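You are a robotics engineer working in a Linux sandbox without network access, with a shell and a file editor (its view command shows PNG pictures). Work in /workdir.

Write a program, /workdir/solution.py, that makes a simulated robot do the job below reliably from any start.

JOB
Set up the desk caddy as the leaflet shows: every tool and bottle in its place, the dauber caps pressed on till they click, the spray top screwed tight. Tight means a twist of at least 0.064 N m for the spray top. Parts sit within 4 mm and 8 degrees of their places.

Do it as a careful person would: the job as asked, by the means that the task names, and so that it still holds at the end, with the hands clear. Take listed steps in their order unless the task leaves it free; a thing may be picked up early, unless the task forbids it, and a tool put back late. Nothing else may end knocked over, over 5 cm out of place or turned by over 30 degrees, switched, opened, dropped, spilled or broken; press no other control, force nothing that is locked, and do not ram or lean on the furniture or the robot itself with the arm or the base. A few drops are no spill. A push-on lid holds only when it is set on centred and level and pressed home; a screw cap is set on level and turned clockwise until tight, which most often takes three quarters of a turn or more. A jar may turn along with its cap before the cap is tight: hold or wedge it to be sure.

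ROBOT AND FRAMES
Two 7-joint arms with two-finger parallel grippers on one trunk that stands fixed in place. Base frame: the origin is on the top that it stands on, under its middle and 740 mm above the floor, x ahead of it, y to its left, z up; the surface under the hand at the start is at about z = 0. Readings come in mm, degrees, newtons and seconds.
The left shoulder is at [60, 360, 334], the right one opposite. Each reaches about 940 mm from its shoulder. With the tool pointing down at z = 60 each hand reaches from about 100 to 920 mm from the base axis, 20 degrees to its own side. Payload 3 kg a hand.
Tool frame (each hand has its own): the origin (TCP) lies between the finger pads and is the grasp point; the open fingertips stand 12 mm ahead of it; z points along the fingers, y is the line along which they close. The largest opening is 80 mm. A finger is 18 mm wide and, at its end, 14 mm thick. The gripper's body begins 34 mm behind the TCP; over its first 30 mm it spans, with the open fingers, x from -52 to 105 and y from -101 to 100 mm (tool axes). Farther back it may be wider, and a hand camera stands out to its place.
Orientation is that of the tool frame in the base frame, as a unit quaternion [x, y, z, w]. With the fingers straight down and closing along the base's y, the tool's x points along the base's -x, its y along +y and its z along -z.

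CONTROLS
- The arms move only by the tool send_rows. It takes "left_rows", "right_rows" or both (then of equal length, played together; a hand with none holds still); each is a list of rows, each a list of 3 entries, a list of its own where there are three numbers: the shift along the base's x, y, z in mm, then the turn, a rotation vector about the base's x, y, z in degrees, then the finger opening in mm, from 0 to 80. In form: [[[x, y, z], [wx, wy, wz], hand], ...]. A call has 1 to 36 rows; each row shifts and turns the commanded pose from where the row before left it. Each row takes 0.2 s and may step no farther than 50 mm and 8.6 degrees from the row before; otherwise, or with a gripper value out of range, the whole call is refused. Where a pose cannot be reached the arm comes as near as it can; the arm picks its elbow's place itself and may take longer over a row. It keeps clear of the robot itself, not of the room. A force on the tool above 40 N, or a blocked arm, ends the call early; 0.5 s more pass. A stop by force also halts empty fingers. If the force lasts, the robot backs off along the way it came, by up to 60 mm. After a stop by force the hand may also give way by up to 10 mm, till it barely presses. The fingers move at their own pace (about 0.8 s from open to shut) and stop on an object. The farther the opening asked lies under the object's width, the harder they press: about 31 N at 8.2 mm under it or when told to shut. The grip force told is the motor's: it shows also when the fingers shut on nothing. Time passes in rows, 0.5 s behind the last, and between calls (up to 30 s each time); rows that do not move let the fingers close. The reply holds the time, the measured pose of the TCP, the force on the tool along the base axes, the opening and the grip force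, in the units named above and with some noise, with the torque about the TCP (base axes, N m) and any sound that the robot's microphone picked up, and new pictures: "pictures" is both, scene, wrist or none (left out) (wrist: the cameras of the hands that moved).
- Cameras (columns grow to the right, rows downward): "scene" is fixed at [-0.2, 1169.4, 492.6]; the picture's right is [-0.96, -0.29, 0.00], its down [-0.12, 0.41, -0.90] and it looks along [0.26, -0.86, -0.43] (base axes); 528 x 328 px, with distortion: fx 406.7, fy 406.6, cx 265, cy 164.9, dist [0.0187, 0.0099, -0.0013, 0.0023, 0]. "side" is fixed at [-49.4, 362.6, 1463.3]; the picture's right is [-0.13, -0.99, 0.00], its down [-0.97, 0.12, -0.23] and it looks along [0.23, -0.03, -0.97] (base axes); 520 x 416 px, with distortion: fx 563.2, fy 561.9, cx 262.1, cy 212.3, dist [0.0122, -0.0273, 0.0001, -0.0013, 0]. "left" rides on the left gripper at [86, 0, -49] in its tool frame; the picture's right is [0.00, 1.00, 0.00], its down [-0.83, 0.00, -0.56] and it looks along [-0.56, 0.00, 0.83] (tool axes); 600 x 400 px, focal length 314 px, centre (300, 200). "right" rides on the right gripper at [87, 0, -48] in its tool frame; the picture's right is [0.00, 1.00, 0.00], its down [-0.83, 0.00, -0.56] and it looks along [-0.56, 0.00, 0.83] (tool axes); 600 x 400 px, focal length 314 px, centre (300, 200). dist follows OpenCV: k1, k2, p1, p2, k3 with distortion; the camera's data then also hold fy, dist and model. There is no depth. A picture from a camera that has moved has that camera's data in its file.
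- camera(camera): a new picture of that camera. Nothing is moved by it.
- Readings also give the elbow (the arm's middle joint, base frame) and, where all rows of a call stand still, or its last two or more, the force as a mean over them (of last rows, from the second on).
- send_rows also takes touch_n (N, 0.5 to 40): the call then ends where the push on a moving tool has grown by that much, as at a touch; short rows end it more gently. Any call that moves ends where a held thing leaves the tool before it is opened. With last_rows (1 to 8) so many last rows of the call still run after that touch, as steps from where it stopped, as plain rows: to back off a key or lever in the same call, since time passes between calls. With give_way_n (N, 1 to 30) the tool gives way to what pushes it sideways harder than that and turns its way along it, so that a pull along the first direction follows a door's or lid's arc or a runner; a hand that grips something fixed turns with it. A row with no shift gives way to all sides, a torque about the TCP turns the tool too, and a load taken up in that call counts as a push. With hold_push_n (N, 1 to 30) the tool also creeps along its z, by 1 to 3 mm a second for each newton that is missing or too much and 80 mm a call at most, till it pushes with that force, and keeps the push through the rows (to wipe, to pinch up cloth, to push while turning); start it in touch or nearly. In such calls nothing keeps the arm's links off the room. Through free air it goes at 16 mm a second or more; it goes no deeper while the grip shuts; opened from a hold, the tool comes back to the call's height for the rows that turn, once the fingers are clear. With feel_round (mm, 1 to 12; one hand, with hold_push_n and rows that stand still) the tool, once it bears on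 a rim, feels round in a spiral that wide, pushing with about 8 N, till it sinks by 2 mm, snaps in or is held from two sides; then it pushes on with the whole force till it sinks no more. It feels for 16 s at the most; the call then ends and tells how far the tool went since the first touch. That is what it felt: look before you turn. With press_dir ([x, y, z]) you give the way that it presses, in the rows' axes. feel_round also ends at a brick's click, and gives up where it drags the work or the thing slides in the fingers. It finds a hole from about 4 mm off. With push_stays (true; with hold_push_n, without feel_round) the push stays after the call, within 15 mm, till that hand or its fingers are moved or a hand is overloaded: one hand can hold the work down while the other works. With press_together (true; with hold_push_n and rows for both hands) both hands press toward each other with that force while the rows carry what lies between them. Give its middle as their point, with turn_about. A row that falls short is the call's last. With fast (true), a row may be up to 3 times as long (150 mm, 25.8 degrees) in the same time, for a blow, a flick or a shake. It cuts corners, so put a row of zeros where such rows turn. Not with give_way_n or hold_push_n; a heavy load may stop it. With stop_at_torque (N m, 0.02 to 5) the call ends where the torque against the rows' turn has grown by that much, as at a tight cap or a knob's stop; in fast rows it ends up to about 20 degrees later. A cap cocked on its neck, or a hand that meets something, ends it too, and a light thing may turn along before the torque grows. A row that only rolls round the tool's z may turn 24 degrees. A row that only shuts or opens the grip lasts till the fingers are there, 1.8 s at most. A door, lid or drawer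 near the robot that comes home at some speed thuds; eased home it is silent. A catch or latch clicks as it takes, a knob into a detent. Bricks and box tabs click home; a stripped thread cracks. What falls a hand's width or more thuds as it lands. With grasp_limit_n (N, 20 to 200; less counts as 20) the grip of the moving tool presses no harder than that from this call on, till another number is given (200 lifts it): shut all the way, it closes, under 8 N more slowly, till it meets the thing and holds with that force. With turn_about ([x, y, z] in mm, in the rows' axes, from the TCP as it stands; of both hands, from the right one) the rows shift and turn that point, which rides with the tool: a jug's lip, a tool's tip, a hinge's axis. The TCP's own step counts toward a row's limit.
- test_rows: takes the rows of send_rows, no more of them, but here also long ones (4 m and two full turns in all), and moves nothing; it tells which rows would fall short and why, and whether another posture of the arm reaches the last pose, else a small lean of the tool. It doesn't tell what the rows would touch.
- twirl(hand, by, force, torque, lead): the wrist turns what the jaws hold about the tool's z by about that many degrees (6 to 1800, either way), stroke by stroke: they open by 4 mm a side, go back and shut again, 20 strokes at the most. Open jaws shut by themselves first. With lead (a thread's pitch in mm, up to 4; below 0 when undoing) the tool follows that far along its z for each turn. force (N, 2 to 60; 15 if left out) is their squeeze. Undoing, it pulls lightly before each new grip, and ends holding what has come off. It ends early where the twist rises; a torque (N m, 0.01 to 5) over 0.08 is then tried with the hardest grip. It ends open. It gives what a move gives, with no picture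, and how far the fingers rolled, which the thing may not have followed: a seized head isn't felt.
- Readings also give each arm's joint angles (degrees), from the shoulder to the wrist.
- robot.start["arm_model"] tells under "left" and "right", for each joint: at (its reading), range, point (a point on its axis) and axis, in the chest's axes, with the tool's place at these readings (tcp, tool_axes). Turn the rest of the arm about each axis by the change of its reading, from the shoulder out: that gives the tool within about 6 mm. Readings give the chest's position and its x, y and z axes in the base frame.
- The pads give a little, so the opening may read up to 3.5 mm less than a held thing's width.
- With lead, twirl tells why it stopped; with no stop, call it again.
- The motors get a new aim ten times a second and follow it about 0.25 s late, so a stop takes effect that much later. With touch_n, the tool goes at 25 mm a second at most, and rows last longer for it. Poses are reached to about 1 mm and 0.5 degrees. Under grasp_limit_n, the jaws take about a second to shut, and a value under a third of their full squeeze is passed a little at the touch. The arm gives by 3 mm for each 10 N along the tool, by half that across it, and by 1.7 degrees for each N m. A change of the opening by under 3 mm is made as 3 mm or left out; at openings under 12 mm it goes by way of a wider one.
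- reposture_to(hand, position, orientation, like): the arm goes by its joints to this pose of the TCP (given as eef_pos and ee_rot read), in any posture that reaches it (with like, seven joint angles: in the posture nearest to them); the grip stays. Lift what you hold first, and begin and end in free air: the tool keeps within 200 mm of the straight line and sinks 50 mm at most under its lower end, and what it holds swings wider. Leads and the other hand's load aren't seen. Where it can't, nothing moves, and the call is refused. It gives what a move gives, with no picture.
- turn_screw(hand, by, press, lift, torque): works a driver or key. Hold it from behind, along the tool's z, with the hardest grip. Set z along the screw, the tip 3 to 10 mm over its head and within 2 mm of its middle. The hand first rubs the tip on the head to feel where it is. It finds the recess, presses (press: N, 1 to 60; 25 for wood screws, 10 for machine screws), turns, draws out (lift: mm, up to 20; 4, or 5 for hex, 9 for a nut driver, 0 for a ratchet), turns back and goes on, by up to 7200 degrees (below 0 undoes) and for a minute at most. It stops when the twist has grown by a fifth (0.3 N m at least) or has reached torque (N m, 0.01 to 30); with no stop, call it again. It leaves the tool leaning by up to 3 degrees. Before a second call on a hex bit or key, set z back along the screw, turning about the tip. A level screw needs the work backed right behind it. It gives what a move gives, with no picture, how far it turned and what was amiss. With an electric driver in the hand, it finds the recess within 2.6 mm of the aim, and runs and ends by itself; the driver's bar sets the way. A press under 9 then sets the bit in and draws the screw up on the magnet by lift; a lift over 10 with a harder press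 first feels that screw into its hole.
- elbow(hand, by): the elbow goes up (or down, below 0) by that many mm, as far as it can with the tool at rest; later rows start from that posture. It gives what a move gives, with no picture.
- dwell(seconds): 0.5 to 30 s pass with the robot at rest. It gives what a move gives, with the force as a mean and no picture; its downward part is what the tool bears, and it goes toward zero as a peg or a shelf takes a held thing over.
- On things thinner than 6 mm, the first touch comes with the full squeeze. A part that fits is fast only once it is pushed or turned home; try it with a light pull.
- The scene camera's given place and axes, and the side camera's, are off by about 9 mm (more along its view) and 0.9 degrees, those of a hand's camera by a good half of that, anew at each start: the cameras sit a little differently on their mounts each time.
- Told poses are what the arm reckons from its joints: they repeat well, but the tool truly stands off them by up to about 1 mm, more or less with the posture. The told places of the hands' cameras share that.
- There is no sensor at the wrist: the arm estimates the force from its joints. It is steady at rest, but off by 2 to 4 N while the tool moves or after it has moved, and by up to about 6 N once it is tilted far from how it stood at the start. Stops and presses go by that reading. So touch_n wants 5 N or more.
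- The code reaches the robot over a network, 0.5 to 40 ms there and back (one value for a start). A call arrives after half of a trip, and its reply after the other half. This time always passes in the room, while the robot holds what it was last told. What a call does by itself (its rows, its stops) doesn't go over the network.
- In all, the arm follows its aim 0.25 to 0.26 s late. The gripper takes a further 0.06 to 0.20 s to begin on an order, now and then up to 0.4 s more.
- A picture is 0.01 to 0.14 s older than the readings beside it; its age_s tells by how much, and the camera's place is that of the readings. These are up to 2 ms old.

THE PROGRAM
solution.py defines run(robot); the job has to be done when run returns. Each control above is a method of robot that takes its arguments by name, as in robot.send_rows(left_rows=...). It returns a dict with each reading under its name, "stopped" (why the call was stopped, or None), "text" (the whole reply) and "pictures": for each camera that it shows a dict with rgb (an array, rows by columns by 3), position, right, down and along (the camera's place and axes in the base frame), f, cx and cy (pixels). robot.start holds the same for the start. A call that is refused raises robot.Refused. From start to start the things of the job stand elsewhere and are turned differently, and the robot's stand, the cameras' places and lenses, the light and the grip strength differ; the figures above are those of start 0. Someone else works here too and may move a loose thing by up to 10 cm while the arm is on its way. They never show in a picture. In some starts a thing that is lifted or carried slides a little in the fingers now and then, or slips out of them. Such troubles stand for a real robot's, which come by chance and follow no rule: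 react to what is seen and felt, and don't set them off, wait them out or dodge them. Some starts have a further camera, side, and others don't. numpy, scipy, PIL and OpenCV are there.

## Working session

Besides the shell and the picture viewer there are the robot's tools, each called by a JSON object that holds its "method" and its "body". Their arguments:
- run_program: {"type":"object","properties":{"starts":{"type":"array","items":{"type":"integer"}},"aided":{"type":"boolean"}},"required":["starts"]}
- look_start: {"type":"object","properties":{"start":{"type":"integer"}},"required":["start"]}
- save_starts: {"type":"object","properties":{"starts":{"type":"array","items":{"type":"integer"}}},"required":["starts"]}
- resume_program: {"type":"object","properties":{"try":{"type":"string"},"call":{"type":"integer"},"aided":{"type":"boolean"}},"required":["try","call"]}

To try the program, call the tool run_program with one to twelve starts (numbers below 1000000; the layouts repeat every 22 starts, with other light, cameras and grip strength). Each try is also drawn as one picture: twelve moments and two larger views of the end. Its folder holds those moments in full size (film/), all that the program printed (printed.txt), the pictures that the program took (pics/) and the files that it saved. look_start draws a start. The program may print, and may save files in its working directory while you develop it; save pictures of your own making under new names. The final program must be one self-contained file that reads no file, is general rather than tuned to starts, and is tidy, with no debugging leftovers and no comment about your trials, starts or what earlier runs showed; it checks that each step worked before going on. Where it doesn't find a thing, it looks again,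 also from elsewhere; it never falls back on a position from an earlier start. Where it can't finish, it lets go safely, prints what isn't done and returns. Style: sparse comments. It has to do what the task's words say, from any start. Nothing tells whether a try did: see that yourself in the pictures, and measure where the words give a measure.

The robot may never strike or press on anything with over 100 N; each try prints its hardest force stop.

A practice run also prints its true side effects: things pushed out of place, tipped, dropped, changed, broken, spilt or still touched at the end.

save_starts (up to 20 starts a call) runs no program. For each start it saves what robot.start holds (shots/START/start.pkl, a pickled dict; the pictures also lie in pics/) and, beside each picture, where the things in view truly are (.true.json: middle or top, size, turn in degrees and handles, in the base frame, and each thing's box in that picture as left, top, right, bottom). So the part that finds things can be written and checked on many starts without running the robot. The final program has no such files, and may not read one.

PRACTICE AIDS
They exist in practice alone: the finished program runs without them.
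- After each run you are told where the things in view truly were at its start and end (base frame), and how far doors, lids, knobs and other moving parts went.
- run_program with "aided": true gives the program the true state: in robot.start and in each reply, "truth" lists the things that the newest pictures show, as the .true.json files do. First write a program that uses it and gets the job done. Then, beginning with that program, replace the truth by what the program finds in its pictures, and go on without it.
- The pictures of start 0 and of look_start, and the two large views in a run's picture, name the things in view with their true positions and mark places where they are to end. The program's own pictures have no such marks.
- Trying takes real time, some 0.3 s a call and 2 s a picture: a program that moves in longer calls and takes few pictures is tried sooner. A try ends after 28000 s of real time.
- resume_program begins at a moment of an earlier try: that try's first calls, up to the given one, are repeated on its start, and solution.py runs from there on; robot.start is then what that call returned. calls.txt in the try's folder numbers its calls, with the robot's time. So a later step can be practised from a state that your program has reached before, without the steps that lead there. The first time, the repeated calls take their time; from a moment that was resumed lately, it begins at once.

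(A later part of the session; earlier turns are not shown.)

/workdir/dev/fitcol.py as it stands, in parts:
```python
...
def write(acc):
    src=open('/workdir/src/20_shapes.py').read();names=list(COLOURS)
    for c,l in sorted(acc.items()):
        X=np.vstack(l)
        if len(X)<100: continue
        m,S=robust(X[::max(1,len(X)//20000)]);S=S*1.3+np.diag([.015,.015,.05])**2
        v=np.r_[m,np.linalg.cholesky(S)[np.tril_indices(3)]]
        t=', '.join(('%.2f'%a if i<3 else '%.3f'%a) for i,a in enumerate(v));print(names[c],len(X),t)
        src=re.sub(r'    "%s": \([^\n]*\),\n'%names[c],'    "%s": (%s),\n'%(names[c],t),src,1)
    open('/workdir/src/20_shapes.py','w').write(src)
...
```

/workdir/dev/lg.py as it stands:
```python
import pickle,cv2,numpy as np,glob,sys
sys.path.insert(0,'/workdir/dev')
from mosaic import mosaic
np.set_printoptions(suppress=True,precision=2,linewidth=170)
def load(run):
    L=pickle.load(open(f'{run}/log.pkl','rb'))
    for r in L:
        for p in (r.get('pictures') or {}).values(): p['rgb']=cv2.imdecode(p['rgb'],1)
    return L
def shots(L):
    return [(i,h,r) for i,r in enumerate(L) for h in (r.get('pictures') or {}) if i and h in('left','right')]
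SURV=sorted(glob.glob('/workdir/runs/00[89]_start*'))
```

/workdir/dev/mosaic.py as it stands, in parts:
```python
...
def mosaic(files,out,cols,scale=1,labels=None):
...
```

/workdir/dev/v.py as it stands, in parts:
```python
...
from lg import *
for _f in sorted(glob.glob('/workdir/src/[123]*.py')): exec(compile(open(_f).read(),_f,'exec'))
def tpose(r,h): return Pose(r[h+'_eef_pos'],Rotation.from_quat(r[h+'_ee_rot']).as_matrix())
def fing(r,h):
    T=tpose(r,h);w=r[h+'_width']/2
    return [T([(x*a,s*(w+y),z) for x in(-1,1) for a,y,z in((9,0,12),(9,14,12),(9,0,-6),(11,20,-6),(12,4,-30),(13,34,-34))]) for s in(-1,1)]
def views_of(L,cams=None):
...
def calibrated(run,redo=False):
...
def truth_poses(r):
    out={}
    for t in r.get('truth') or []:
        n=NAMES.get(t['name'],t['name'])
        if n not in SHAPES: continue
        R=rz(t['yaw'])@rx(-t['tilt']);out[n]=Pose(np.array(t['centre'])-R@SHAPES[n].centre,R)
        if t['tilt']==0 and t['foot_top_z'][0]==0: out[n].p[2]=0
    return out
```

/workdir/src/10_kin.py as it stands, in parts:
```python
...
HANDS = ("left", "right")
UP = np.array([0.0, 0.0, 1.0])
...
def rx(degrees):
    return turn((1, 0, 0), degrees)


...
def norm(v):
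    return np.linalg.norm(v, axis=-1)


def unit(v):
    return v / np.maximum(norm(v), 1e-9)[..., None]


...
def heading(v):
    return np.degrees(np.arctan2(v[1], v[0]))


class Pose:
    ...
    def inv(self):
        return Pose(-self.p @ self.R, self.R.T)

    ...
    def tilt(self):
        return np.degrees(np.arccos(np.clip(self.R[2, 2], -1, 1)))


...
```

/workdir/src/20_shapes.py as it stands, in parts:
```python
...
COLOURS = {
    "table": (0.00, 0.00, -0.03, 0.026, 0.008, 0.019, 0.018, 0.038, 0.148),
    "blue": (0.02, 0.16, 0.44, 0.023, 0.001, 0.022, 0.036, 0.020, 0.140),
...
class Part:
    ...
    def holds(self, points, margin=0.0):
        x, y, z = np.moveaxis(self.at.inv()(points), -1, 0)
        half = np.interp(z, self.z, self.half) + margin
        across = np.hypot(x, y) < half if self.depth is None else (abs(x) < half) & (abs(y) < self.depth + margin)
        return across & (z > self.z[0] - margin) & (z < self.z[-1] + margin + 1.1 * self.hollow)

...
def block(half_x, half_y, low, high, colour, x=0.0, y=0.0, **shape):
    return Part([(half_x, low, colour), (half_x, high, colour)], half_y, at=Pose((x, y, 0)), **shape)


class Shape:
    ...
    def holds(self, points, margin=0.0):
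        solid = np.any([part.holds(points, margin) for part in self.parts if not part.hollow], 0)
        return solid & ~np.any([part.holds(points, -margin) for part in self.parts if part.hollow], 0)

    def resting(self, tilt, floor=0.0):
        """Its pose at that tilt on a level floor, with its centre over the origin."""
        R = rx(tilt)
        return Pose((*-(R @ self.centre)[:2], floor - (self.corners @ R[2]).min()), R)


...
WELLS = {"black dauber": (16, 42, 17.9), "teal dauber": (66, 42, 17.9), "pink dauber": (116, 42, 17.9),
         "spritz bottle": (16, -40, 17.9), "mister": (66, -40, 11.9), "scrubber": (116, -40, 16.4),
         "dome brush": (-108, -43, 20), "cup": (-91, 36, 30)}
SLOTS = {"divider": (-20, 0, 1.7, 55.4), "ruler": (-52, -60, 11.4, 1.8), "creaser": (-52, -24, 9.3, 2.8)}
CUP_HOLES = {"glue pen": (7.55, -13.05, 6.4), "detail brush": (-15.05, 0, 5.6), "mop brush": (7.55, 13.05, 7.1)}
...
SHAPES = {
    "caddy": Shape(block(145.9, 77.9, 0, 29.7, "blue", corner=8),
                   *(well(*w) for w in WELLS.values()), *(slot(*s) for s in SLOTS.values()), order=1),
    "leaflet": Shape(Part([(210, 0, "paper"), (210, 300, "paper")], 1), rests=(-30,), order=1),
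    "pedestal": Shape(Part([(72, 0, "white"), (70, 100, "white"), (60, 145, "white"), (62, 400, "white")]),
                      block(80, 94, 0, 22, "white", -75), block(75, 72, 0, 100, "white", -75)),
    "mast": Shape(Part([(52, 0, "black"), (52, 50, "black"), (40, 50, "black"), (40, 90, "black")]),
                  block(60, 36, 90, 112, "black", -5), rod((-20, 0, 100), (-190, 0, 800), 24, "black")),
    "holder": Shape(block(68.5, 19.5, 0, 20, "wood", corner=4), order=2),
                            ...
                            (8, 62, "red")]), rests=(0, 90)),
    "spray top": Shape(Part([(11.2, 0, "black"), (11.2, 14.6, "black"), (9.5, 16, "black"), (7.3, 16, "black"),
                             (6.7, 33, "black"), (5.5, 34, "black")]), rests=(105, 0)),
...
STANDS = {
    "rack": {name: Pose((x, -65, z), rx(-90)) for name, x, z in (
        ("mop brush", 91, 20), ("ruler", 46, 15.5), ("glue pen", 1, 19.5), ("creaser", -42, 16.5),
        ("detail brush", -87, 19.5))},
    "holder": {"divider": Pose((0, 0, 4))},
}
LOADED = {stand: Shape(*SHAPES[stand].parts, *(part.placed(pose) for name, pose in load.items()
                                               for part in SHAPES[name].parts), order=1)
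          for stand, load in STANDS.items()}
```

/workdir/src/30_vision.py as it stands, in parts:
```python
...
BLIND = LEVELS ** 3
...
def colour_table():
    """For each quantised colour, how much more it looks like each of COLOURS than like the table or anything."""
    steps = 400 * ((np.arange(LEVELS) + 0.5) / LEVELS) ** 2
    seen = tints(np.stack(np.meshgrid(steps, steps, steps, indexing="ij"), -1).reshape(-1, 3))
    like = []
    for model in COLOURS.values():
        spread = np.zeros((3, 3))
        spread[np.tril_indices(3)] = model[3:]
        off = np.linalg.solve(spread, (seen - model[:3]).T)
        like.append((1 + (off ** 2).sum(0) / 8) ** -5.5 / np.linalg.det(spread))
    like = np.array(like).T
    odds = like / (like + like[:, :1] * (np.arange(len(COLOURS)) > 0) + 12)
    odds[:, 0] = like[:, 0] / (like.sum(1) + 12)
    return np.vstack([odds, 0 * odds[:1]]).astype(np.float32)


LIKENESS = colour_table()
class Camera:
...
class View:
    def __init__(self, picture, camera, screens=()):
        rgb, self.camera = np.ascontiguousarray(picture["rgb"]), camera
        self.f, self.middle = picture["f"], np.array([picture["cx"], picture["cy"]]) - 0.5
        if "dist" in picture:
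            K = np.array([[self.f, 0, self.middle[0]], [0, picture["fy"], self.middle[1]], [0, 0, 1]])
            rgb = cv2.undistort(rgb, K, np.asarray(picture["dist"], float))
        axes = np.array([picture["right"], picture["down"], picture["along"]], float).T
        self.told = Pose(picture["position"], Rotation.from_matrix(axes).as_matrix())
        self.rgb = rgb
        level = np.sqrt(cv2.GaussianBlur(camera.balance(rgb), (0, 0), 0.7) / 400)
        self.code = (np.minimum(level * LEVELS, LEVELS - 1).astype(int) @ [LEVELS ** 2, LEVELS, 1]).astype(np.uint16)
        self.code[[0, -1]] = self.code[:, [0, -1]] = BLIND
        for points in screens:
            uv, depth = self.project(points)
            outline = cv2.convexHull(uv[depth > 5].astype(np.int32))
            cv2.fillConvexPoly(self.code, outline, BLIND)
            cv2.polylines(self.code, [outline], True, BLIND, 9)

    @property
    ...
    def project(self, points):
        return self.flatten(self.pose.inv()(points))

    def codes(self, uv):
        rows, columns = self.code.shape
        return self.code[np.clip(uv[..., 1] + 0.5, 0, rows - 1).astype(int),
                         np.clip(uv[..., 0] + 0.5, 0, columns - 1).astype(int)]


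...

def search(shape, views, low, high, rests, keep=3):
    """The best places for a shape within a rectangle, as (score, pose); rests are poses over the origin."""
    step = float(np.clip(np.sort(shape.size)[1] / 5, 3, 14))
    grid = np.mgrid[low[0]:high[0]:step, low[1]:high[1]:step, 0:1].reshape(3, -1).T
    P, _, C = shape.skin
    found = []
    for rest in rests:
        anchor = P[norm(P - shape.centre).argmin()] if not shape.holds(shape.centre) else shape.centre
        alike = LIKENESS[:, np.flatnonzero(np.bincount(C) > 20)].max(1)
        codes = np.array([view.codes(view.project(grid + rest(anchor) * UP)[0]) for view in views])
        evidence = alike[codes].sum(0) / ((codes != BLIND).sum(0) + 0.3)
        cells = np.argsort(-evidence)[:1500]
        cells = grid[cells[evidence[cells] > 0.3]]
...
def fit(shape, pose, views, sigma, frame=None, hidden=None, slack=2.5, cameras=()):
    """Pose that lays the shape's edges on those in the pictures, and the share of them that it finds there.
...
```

View /workdir/start0/pics/000_side.png

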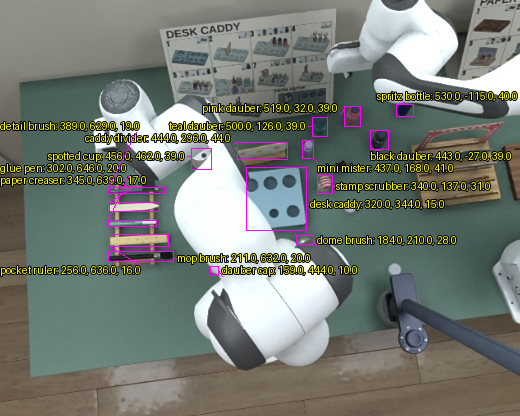

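View /workdir/start0/pics/000_scene.png

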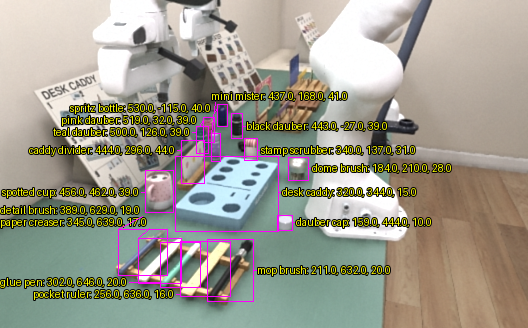

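```bash
cd /workdir && cat dev/pv.py dev/mosaic.py && python - <<'E'
import sys; sys.path.insert(0,'dev')
from v import *
L=load('runs/009_start56')
print([ (i,h) for i,h,r in shots(L)])
for t in L[0]['truth']: print(t)
E
python dev/pv.py runs/009_start56 3 0.8 2>&1 | tail -3
```

```text
"""pv.py run [cols] [scale] [indices...]: mosaic of the hand pictures of a run"""
import sys; sys.path.insert(0,'/workdir/dev')
from lg import *
run=sorted(glob.glob('/workdir/runs/'+sys.argv[1]+'*'))[-1];L=load(run)
S=[(i,h,r['pictures'][h]['rgb'][...,::-1]) for i,h,r in shots(L)]
if len(sys.argv)>4:
    want=set()
    for a in sys.argv[4:]:
        lo,_,hi=a.partition('-');want|=set(range(int(lo),int(hi or lo)+1))
    S=[s for s in S if s[0] in want]
mosaic([s[2] for s in S],'/workdir/view/a.png',int(sys.argv[2]),float(sys.argv[3]),[f'{i}{h[0]}' for i,h,_ in S])
import sys,cv2,numpy as np
def mosaic(files,out,cols,scale=1,labels=None):
    ims=[cv2.imread(f) if isinstance(f,str) else f for f in files]
    ims=[i if i is not None else np.zeros((10,10,3),np.uint8) for i in ims]
    if scale!=1: ims=[cv2.resize(i,None,fx=scale,fy=scale,interpolation=cv2.INTER_CUBIC if scale>1 else cv2.INTER_AREA) for i in ims]
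    h=max(i.shape[0] for i in ims);w=max(i.shape[1] for i in ims)
    rows=(len(ims)+cols-1)//cols
    M=np.zeros((rows*h,cols*w,3),np.uint8)
    for k,i in enumerate(ims):
        r,c=divmod(k,cols);M[r*h:r*h+i.shape[0],c*w:c*w+i.shape[1]]=i
        if labels: cv2.putText(M,str(labels[k]),(c*w+4,r*h+16),0,0.55,(0,0,255),2)
    cv2.imwrite(out,M)
if __name__=='__main__':
    mosaic(sys.argv[4:],sys.argv[1],int(sys.argv[2]),float(sys.argv[3]),[f.split('/')[-1][:-4] for f in sys.argv[4:]])
[(6, 'left'), (8, 'left'), (10, 'left'), (12, 'left'), (14, 'left'), (16, 'left'), (18, 'left'), (20, 'left'), (22, 'left'), (25, 'left'), (28, 'left'), (31, 'left'), (35, 'right'), (37, 'right'), (39, 'right'), (41, 'right'), (43, 'right'), (45, 'right'), (47, 'right'), (49, 'right'), (51, 'right'), (54, 'right'), (57, 'right'), (60, 'right'), (63, 'right')]
{'name': 'desk caddy', 'centre': [299.0, 87.0, 15.0], 'size': [292.0, 156.0, 30.0], 'yaw': -89.0, 'tilt': 0, 'foot_top_z': [0.0, 30.0]}
{'name': 'spotted cup', 'centre': [433.0, 180.0, 39.0], 'size': [83.0, 57.0, 78.0], 'yaw': -72.0, 'tilt': 0, 'foot_top_z': [0.0, 78.0]}
{'name': 'dome brush', 'centre': [559.0, -195.0, 28.0], 'size': [52.0, 52.0, 57.0], 'yaw': 40.0, 'tilt': 0, 'foot_top_z': [0.0, 57.0]}
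{'name': 'caddy divider', 'centre': [466.0, -48.0, 44.0], 'size': [144.0, 3.0, 80.0], 'yaw': -109.0, 'tilt': 0, 'foot_top_z': [4.0, 84.0]}
{'name': 'pocket ruler', 'centre': [320.0, 372.0, 16.0], 'size': [22.0, 3.0, 150.0], 'yaw': -165.0, 'tilt': 90, 'foot_top_z': [14.0, 17.0]}
{'name': 'paper creaser', 'centre': [403.0, 404.0, 17.0], 'size': [18.0, 5.0, 130.0], 'yaw': -165.0, 'tilt': 90, 'foot_top_z': [14.0, 19.0]}
{'name': 'black dauber', 'centre': [460.0, -248.0, 39.0], 'size': [34.0, 34.0, 78.0], 'yaw': -45.0, 'tilt': 0, 'foot_top_z': [0.0, 78.0]}
{'name': 'teal dauber', 'centre': [112.0, -99.0, 39.0], 'size': [34.0, 34.0, 78.0], 'yaw': 107.0, 'tilt': 0, 'foot_top_z': [0.0, 78.0]}
{'name': 'pink dauber', 'centre': [205.0, -235.0, 39.0], 'size': [34.0, 34.0, 78.0], 'yaw': 154.0, 'tilt': 0, 'foot_top_z': [0.0, 78.0]}
{'name': 'spritz bottle', 'centre': [381.0, -109.0, 40.0], 'size': [34.0, 34.0, 79.0], 'yaw': -45.0, 'tilt': 0, 'foot_top_z': [0.0, 79.0]}
{'name': 'mini mister', 'centre': [318.0, -98.0, 41.0], 'size': [22.0, 22.0, 82.0], 'yaw': 46.0, 'tilt': 0, 'foot_top_z': [0.0, 82.0]}
{'name': 'stamp scrubber', 'centre': [83.0, -38.0, 31.0], 'size': [33.0, 33.0, 62.0], 'yaw': 33.0, 'tilt': 0, 'foot_top_z': [0.0, 62.0]}
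{'name': 'mop brush', 'centre': [279.0, 354.0, 20.0], 'size': [23.0, 23.0, 164.0], 'yaw': -165.0, 'tilt': 90, 'foot_top_z': [7.0, 34.0]}
{'name': 'glue pen', 'centre': [361.0, 397.0, 20.0], 'size': [11.0, 11.0, 122.0], 'yaw': -165.0, 'tilt': 90, 'foot_top_z': [13.0, 26.0]}
{'name': 'detail brush', 'centre': [449.0, 408.0, 19.0], 'size': [10.0, 10.0, 145.0], 'yaw': -165.0, 'tilt': 90, 'foot_top_z': [13.0, 25.0]}
{'name': 'dauber cap', 'centre': [122.0, -167.0, 10.0], 'size': [32.0, 32.0, 19.0], 'yaw': 93.0, 'tilt': 0, 'foot_top_z': [0.0, 19.0]}
    run=sorted(glob.glob('/workdir/runs/'+sys.argv[1]+'*'))[-1];L=load(run)
        ~~~~~~~~~~~~~~~~~~~~~~~~~~~~~~~~~~~~~~~~~~~~~~~~~~~^^^^
IndexError: list index out of range
```

```bash
cd /workdir && python dev/pv.py 009_start56 4 0.7 && rm -f runs/00[89]*/found.pkl
```

```text
(no output)
```

View /workdir/view/a.png

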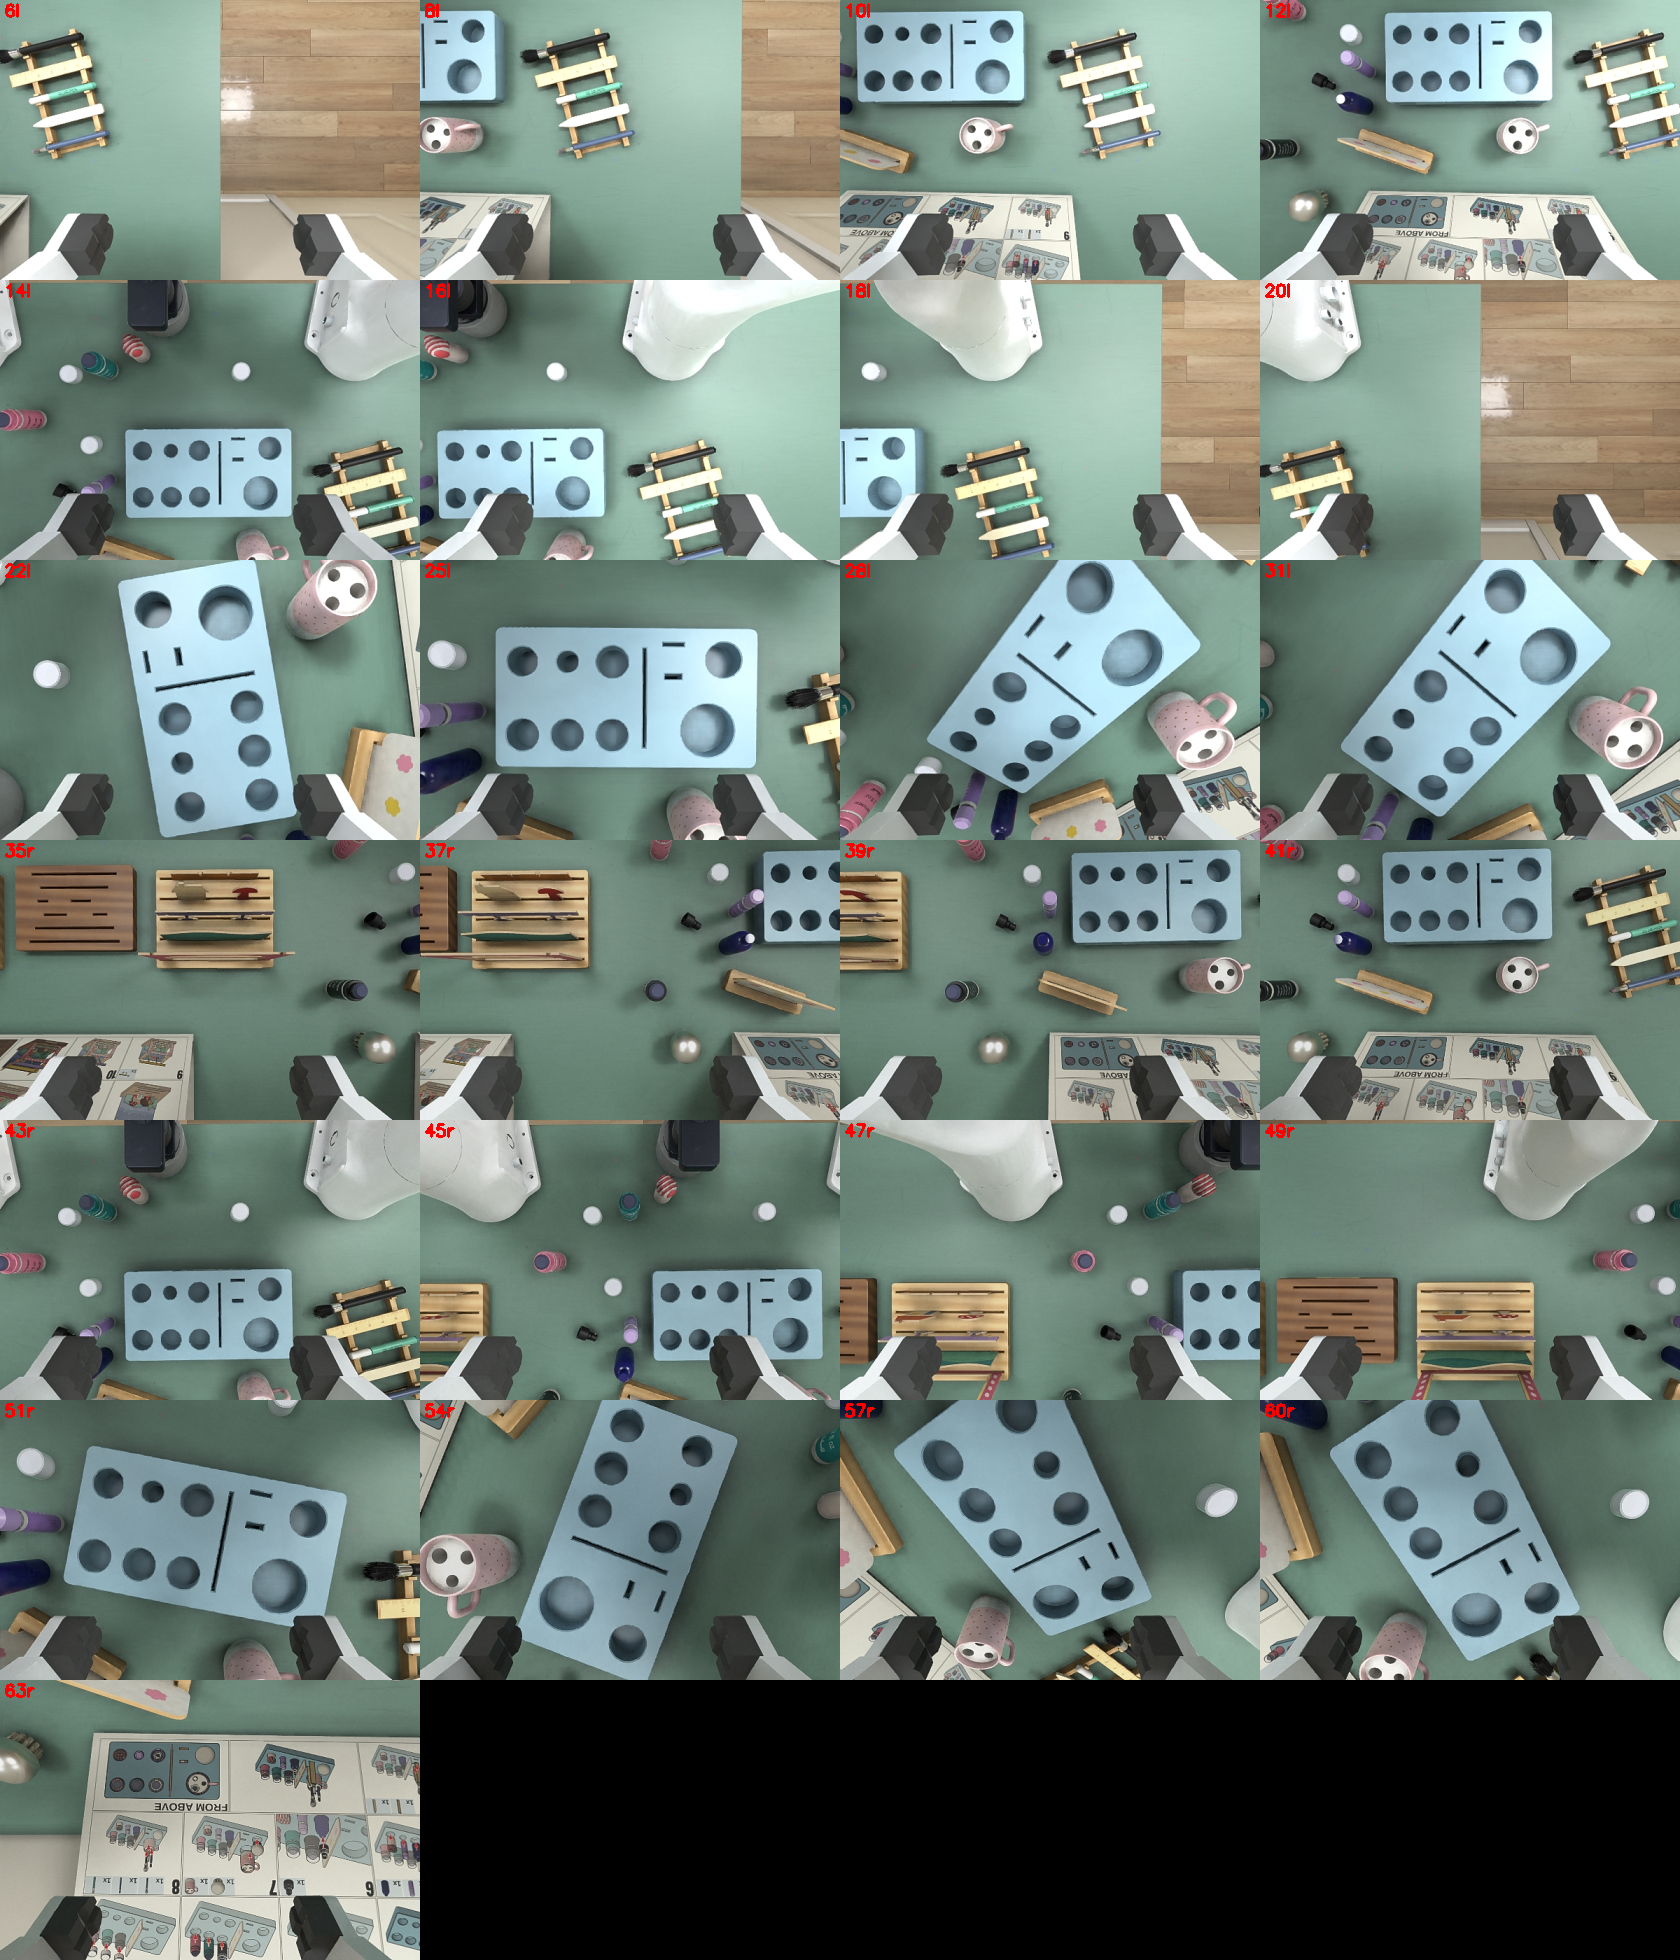

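```bash
cd /workdir && python - <<'E'
import re
p='src/20_shapes.py';s=open(p).read()
s=s.replace('block(60, 36, 90, 112, "black", -5)','block(68, 28, 90, 112, "black", 2)')
s=s.replace('"table": (0.00, 0.00, -0.03, 0.026, 0.008, 0.019, 0.018, 0.038, 0.148)','"table": (0.00, 0.00, -0.10, 0.028, 0.008, 0.021, 0.018, 0.038, 0.280)')
open(p,'w').write(s)
p='src/30_vision.py';s=open(p).read()
s=s.replace("odds[:, 0] = like[:, 0] / (like.sum(1) + 12)","odds[:, 0] = like[:, 0] / (like[:, 0] + 12)")
s=s.replace('''        for points in screens:
            uv, depth = self.project(points)
            outline = cv2.convexHull(uv[depth > 5].astype(np.int32))
            cv2.fillConvexPoly(self.code, outline, BLIND)
            cv2.polylines(self.code, [outline], True, BLIND, 9)
''','''        self.code = self.without(*screens).code

    def without(self, *screens):
        """The same view, blind wherever one of these clouds of points shows."""
        view = copy.copy(self)
        view.code = self.code.copy()
        for points in screens:
            uv, depth = self.project(points)
            if (depth > 5).any():
                hull = cv2.convexHull(uv[depth > 5].astype(np.int32))
                cv2.fillConvexPoly(view.code, hull, BLIND)
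                cv2.polylines(view.code, [hull], True, BLIND, 9)
        return view
''')
s=s.replace('''def search(shape, views, low, high, rests, keep=3):
    """The best places for a shape within a rectangle, as (score, pose); rests are poses over the origin."""
    step = float(np.clip(np.sort(shape.size)[1] / 5, 3, 14))
    grid = np.mgrid[low[0]:high[0]:step, low[1]:high[1]:step, 0:1].reshape(3, -1).T
''','''def search(shape, views, low, high, rests, allowed, keep=3):
    """The best allowed places for a shape within a rectangle, as (score, pose); rests are poses over the origin."""
    step = float(np.clip(np.sort(shape.size)[1] / 5, 3, 14))
    grid = np.mgrid[low[0]:high[0]:step, low[1]:high[1]:step, 0:1].reshape(3, -1).T
    grid = grid[allowed(grid)]
''')
open(p,'w').write(s)
p='dev/fitcol.py';s=open(p).read()
s=s.replace("if len(X)<100: continue","if len(X)<100 or c==0: continue")
open(p,'w').write(s)
p='dev/v.py';s=open(p).read()
s=s.replace("[123]*.py","[1234]*.py").replace("(12,4,-30),(13,34,-34))","(12,4,-30),(15,60,-34))")
s=s.replace("        if t['tilt']==0 and","        if n=='cup': out[n].p+=R@[13,0,0]\n        if t['tilt']==0 and")
open(p,'w').write(s)
E
cat > src/40_world.py <<'E'
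# ---------------------------------------------------------------- world

CELL, COARSE = 2.0, 5
GRID_LOW, GRID_SIZE = np.array([-400.0, -1100.0]), np.array([650, 1100])
DESK = np.array([-40.0, -850.0]), np.array([720.0, 900.0])
DAUBERS = ("black dauber", "teal dauber", "pink dauber")
CAPS = ("first cap", "second cap", "third cap")


def cells(points):
    return tuple(np.moveaxis(np.clip((points[..., :2] - GRID_LOW) / CELL, 0, GRID_SIZE - 1).astype(int), -1, 0))


def widen(heights, mm):
    n = int(round(mm / CELL))
    square = int(round(0.41 * n))
    heights = cv2.dilate(heights, np.ones((2 * square + 1,) * 2, np.uint8))
    return cv2.dilate(heights, cv2.getStructuringElement(cv2.MORPH_CROSS, (3, 3)), iterations=n - square)


def stamp(heights, points):
    np.maximum.at(heights, cells(points), points[:, 2].astype(np.float32))


class Relief:
    """The height of whatever stands on the desk. What is clear of it stays clear when it is lifted."""

    def __init__(self, heights):
        self.widened = {0: heights}

    def height(self, points, margin=0):
        if margin not in self.widened:
            self.widened[margin] = widen(self.widened[0], margin)
        return self.widened[margin][cells(points)]

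    def hides(self, points, eye):
        path = points[:, None] + unit(eye - points)[:, None] * np.arange(3, 200, 2.5)[:, None]
        nearer = norm(path - points[:, None]) < norm(eye - points)[:, None]
        return (nearer & (path[..., 2] < self.height(path) - 1.5)).any(1)


class Thing:
    def __init__(self, name):
        self.name, self.kind = name, "cap" if name in CAPS else name
        self.shape = SHAPES[self.kind]
        self.pose = self.host = None

    @property
    def centre(self):
        return self.pose(self.shape.centre)


class World:
    def __init__(self, shoulders):
        self.cameras = {hand: Camera() for hand in HANDS}
        names = ("caddy", "leaflet", "rack", "holder", *WELLS, *SLOTS, *CUP_HOLES, *CAPS, "spray top")
        self.things = {name: Thing(name) for name in names}
        self.wall = 630.0
        self.robot = np.zeros(GRID_SIZE, np.float32)
        stamp(self.robot, SHAPES["mast"].points)
        for shoulder in shoulders:
            stamp(self.robot, SHAPES["pedestal"].points + shoulder * (1, 1, 0))
        self.clutter = np.full(GRID_SIZE, 280, np.float32)
        self.bulk = np.zeros(GRID_SIZE, bool)

    def __getitem__(self, name):
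        return self.things[name]

    def riders(self, host):
        direct = [thing for thing in self.things.values() if thing.host is host]
        return direct + [rider for thing in direct for rider in self.riders(thing)]

    def move(self, thing, pose):
        """Gives a thing a new pose; whatever stands in it goes along."""
        for rider in self.riders(thing):
            rider.pose = pose @ thing.pose.inv() @ rider.pose
        thing.pose = pose

    def relief(self, *without, clutter=True):
        heights = self.robot.copy()
        if clutter:
            heights = np.maximum(heights, self.clutter)
            heights[int((self.wall - GRID_LOW[0]) / CELL):] = 2000
        for thing in self.things.values():
            if thing.pose is not None and thing not in without:
                stamp(heights, thing.pose(thing.shape.points))
        return Relief(heights)

    def map_clutter(self, views):
        """Outlines, from the bare desk that shows around it, all that is neither desk nor a known thing."""
        step, levels = CELL * COARSE, np.arange(0, 290, 20.0)
        size = GRID_SIZE // COARSE
        floor = np.dstack([*np.meshgrid(*(GRID_LOW[k] + step * (np.arange(size[k]) + 0.5) for k in (0, 1)), indexing="ij"),
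                           np.zeros(size)])
        voxels = floor[:, :, None] + levels[:, None] * UP
        free = np.zeros(voxels.shape[:3], bool)
        for view in views:
            bare = cv2.erode((LIKENESS[view.code, 0] > 0.5).astype(np.uint8), np.ones((3, 3), np.uint8))
            uv, depth = view.project(voxels)
            free |= (view.sample(bare, uv) > 0) & (depth > 0)
        known = self.relief(clutter=False).height(floor, 16) > 0
        strange = cv2.morphologyEx((~free[..., 0] & ~known).astype(np.uint8), cv2.MORPH_OPEN, np.ones((2, 2), np.uint8),
                                   anchor=(0, 0))
        heights = strange * np.minimum(np.cumprod(~free, 2).sum(2) * 20 + 10, 280)
        bulk = cv2.morphologyEx(strange, cv2.MORPH_OPEN, np.ones((9, 9), np.uint8))
        self.clutter, bulk = (np.kron(v, np.ones((COARSE, COARSE))).astype(np.float32) for v in (heights, bulk))
        self.clutter, self.bulk = widen(self.clutter, 6), bulk > 0

    def likeness(self, thing, pose, views, relief):
        """How far the thing's colours show where it would be seen, and how much of it would be seen."""
        P, N, C = thing.shape.skin
        total = weight = 0.0
        for view in views:
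            eye = view.pose.p
            ray = unit(pose.inv()(eye) - P)
            uv, depth = view.project(pose(P))
            code = view.codes(uv)
            k = np.flatnonzero(((ray * N).sum(1) > 0.2) & (code != BLIND) & (depth > 10))
            path = P[k, None] + ray[k, None] * np.geomspace(2, 2 * thing.shape.reach, 10)[:, None]
            k = k[~thing.shape.holds(path).any(1) & ~relief.hides(pose(P[k]), eye)]
            total, weight = total + LIKENESS[code[k], C[k]].sum(), weight + len(k)
        return total / max(weight, 1), weight / len(P)

    def settle(self, thing, pose, views, relief, slack=3.0):
        """Fits a thing that rests on a level floor; gives its pose and how sure it is."""
        turning = thing.shape.order > 0 or pose.tilt() > 20
        sigma = (slack, slack, 0.3, 0.1, 0.1, 60 * slack / thing.shape.reach * turning)
        pose, support = fit(thing.shape, pose, views, sigma, hidden=relief.hides, slack=slack)
        return pose, support * self.likeness(thing, pose, views, relief)[0]

    def find(self, thing, views, area=DESK, rests=None, shape=None):
        """The likeliest place of a thing that nothing else is known to take up, and how sure it is."""
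        shape = shape or thing.shape
        relief = self.relief(thing, *self.riders(thing), clutter=False)
        rests = rests or [shape.resting(shape.rests[0])]
        floor = max(rest(shape.corners)[:, 2].min() for rest in rests)

        def allowed(points):
            return (relief.height(points) < floor + 4) & ~(self.bulk[cells(points)] & (shape.reach < 100))

        best = None, 0.0
        for score, pose in search(shape, views, *area, rests, allowed)[:4]:
            skin = pose(shape.skin[0])
            if np.mean(skin[:, 2] < relief.height(skin) - 3) < 0.15 and score > 0.15:
                model = copy.copy(thing)
                model.shape = shape
                pose, sure = self.settle(model, pose, views, relief, 4.0)
                if np.sqrt(sure * score) > best[1]:
                    best = pose, np.sqrt(sure * score)
        return best
E
python - <<'E'
p='/workdir/src/30_vision.py';s=open(p).read()
s=s.replace('''    def codes(self, uv):
        rows, columns = self.code.shape
        return self.code[np.clip(uv[..., 1] + 0.5, 0, rows - 1).astype(int),
                         np.clip(uv[..., 0] + 0.5, 0, columns - 1).astype(int)]
''','''    def sample(self, image, uv):
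        rows, columns = image.shape
        return image[np.clip(uv[..., 1] + 0.5, 0, rows - 1).astype(int),
                     np.clip(uv[..., 0] + 0.5, 0, columns - 1).astype(int)]

    def codes(self, uv):
        return self.sample(self.code, uv)
''')
open(p,'w').write(s)
E
cat > dev/t_world.py <<'E'
import sys; sys.path.insert(0,'/workdir/dev')
from v import *
runs=SURV if sys.argv[1]=='all' else [SURV[int(i)] for i in sys.argv[1].split(',')]
res={};ims=[]
for run in runs:
    L,V,cams,p=calibrated(run);T=truth_poses(L[0]);V=[v for v in V if v.pose.p[2]>370]
    W=World([np.array([60,360,334.]),np.array([60,-360,334.])]);W['caddy'].pose=p
    t0=time.time();W.map_clutter(V);res.setdefault('map',[]).append((0,0,time.time()-t0))
    for n in ('leaflet','rack','holder','cup',*DAUBERS,'spritz bottle','mister','scrubber','dome brush',*CAPS,'spray top'):
        t0=time.time();th=W[n]
        area=DESK if n!='leaflet' else ((400,p.p[1]-250),(800,p.p[1]+250))
        q,sure=W.find(th,V,area,shape=LOADED.get(n));th.pose=q
        def err(n):
            th=W[n]
            if th.pose is None: return 999
            return norm(th.centre-T[n](th.shape.centre)) if n in T else -1
        res.setdefault(n,[]).append((err(n),sure,time.time()-t0))
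        for m,o in STANDS.get(n,{}).items():
            if q is not None: W[m].pose,sure=W.settle(W[m],q@o,V,W.relief(clutter=False),4)
            res.setdefault(m,[]).append((err(m),sure,0))
    W.map_clutter(V)
    pickle.dump({n:(t.pose.p,t.pose.R) for n,t in W.things.items() if t.pose is not None},open(run+'/found.pkl','wb'))
    pickle.dump(W.clutter[::5,::5],open(run+'/clutter.pkl','wb'))
    W.wall=900;a=np.sqrt(W.relief(clutter=False).widened[0]/300).clip(0,1);b=np.sqrt(W.clutter/300).clip(0,1)
    im=(np.dstack([a,a,b])*255).astype(np.uint8)[::-1,::-1][60:520,80:-80];ims.append(im)
mosaic(ims,'/workdir/view/a.png',3,.6,[r[-2:] for r in runs])
for n,r in res.items():
    r=np.array(r);print('%-14s'%n,'err',' '.join('%.1f'%a for a in r[:,0]),'| sure',' '.join('%.0f'%(100*a) for a in r[:,1]),'| t %.1f'%r[:,2].mean())
E
time python dev/t_world.py all
```

```text
map            err 0.0 0.0 0.0 0.0 0.0 0.0 0.0 0.0 0.0 0.0 0.0 0.0 | sure 0 0 0 0 0 0 0 0 0 0 0 0 | t 0.3
leaflet        err -1.0 -1.0 -1.0 -1.0 -1.0 -1.0 -1.0 -1.0 -1.0 -1.0 -1.0 -1.0 | sure 61 57 56 62 52 58 65 57 52 56 50 52 | t 1.0
rack           err -1.0 -1.0 -1.0 -1.0 -1.0 -1.0 -1.0 -1.0 -1.0 -1.0 -1.0 -1.0 | sure 36 31 63 30 61 61 28 17 13 16 14 11 | t 2.2
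mop brush      err 10.6 17.2 1.1 19.5 1.1 1.5 21.7 943.2 1114.4 1036.8 984.4 566.5 | sure 45 44 60 39 59 62 36 10 16 9 8 3 | t 0.0
ruler          err 6.6 11.4 0.8 12.7 0.3 0.8 16.3 988.7 1062.1 1014.2 1013.5 575.7 | sure 76 67 91 69 92 83 67 13 9 11 2 5 | t 0.0
glue pen       err 9.4 14.8 0.4 17.6 0.8 1.0 17.3 1046.5 1017.8 990.4 1050.1 581.6 | sure 61 56 86 49 84 83 47 9 3 8 8 0 | t 0.0
creaser        err 1.3 1.1 1.2 0.6 0.7 1.6 1.3 1078.9 965.5 970.4 1068.6 590.5 | sure 83 86 90 87 94 86 80 35 14 10 28 0 | t 0.0
detail brush   err 8.2 14.9 0.9 17.6 1.7 2.2 19.8 1111.8 905.8 950.0 1086.1 599.6 | sure 52 47 62 39 68 63 35 47 4 0 30 0 | t 0.0
holder         err -1.0 -1.0 -1.0 -1.0 -1.0 -1.0 -1.0 -1.0 -1.0 -1.0 -1.0 -1.0 | sure 71 56 70 71 43 71 60 67 68 69 60 49 | t 1.0
divider        err 0.6 0.7 0.7 0.4 26.2 0.4 1.6 0.7 1.1 0.6 1.0 6.4 | sure 76 64 69 59 40 64 63 55 63 75 69 55 | t 0.0
cup            err 721.4 1.0 0.5 0.7 0.6 1.0 1.7 0.6 481.4 0.9 1.0 148.2 | sure 30 61 52 50 61 43 45 49 28 53 50 33 | t 1.5
black dauber   err 1.4 0.9 1.2 1.2 0.9 0.9 1.5 0.5 1.2 0.8 1.2 0.6 | sure 63 59 62 61 57 64 61 64 64 57 62 56 | t 0.6
teal dauber    err 0.3 0.7 0.8 0.8 0.7 0.6 1.4 0.8 0.8 0.6 0.9 0.5 | sure 58 57 53 54 60 59 48 61 63 54 62 62 | t 0.5
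pink dauber    err 0.8 1.3 0.9 0.6 0.5 1.4 1.6 1.2 0.9 0.3 0.4 0.8 | sure 62 64 59 57 61 62 58 66 64 64 63 62 | t 0.7
spritz bottle  err 1.5 1.2 0.6 0.9 1.3 1.4 1.7 1.0 1.4 1.0 0.8 0.9 | sure 59 55 62 60 59 59 58 54 55 62 61 59 | t 0.5
mister         err 0.6 1.5 0.8 0.5 0.6 1.3 1.1 1.2 1.5 0.4 0.5 0.8 | sure 75 77 74 74 73 64 75 70 78 73 84 73 | t 0.5
scrubber       err 0.5 1.2 0.8 0.8 0.5 1.2 1.3 0.1 0.6 0.8 0.9 0.2 | sure 74 73 74 70 76 71 67 68 76 71 70 68 | t 0.3
dome brush     err 1.5 0.8 1.5 0.5 0.5 0.8 2.0 1.2 1.3 1.1 0.2 0.7 | sure 59 55 59 56 58 56 56 64 62 58 60 58 | t 0.3
first cap      err -1.0 -1.0 -1.0 -1.0 -1.0 -1.0 -1.0 -1.0 -1.0 -1.0 -1.0 -1.0 | sure 83 84 84 83 82 83 79 86 85 85 84 81 | t 0.5
second cap     err -1.0 -1.0 -1.0 -1.0 -1.0 -1.0 -1.0 -1.0 -1.0 -1.0 -1.0 -1.0 | sure 79 84 83 79 82 79 77 85 81 83 82 77 | t 0.4
third cap      err -1.0 -1.0 -1.0 -1.0 -1.0 -1.0 -1.0 -1.0 -1.0 -1.0 -1.0 -1.0 | sure 79 76 80 78 82 74 76 84 76 82 79 77 | t 0.4
spray top      err -1.0 -1.0 -1.0 -1.0 -1.0 -1.0 -1.0 -1.0 -1.0 -1.0 -1.0 -1.0 | sure 57 60 62 68 56 63 56 39 68 63 66 70 | t 0.6
real	2m37.613s
user	3m8.821s
sys	0m0.649s
```

```bash
cd /workdir && ls src && python - <<'E'
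import sys; sys.path.insert(0,'dev')
from v import *
for run in SURV:
    L=pickle.load(open(run+'/log.pkl','rb'));T=truth_poses(L[0])
    # tools in the frame of the ruler
    R=T['ruler'].R@rx(90);o=T['glue pen'].p
    print(run[-2:],'yaw %.0f'%heading(R[:,0]),o.round(),' | '.join('%s %s %.0f'%(n[:3],((T[n].p-o)@R).round(0)[:2],heading((R.T@T[n].R[:,2]))) for n in STANDS['rack']))
E
```

```text
10_kin.py
20_shapes.py
30_vision.py
40_world.py
46 yaw 155 [365. 515.  20.] mop [90. -0.] 90 | rul [44.  0.] 90 | glu [0. 0.] 90 | cre [-43.   0.] 90 | det [-88.   0.] 90
44 yaw 176 [306. 707.  20.] mop [90. -1.] 90 | rul [45. -1.] 90 | glu [0. 0.] 90 | cre [-43.  -0.] 90 | det [-88.  -1.] 90
45 yaw 176 [277. 715.  20.] mop [90.  1.] 90 | rul [45.  0.] 90 | glu [0. 0.] 90 | cre [-42.   0.] 90 | det [-88.  -1.] 90
48 yaw 147 [300. 566.  20.] mop [90.  0.] 90 | rul [45. -0.] 90 | glu [0. 0.] 90 | cre [-43.  -1.] 90 | det [-88.  -1.] 90
50 yaw 172 [433. 604.  20.] mop [90. -0.] 90 | rul [45. -1.] 90 | glu [0. 0.] 90 | cre [-43.   0.] 90 | det [-89.   0.] 90
52 yaw 176 [239. 274.  20.] mop [90.  0.] 90 | rul [45.  0.] 90 | glu [0. 0.] 90 | cre [-43.  -1.] 90 | det [-88.  -1.] 90
54 yaw -154 [222. 646.  20.] mop [91.  0.] 90 | rul [46.  0.] 90 | glu [0. 0.] 90 | cre [-43.   0.] 90 | det [-88.   0.] 90
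56 yaw -165 [345. 456.  20.] mop [90. -1.] 90 | rul [46. -0.] 90 | glu [0. 0.] 90 | cre [-42.   0.] 90 | det [-88.   1.] 90
57 yaw -175 [312. 381.  20.] mop [91. -1.] 90 | rul [45. -1.] 90 | glu [0. 0.] 90 | cre [-43.  -0.] 90 | det [-87.   0.] 90
60 yaw 166 [389. 492.  20.] mop [90. -1.] 90 | rul [45. -1.] 90 | glu [0. 0.] 90 | cre [-43.  -0.] 90 | det [-88.  -1.] 90
63 yaw 171 [281. 793.  20.] mop [90.  1.] 90 | rul [45.  0.] 90 | glu [0. 0.] 90 | cre [-43.  -1.] 90 | det [-88.  -0.] 90
65 yaw 164 [258. 173.  20.] mop [89. -1.] 89 | rul [45. -1.] 90 | glu [0. 0.] 90 | cre [-43.   0.] 90 | det [-89.   1.] 90
```

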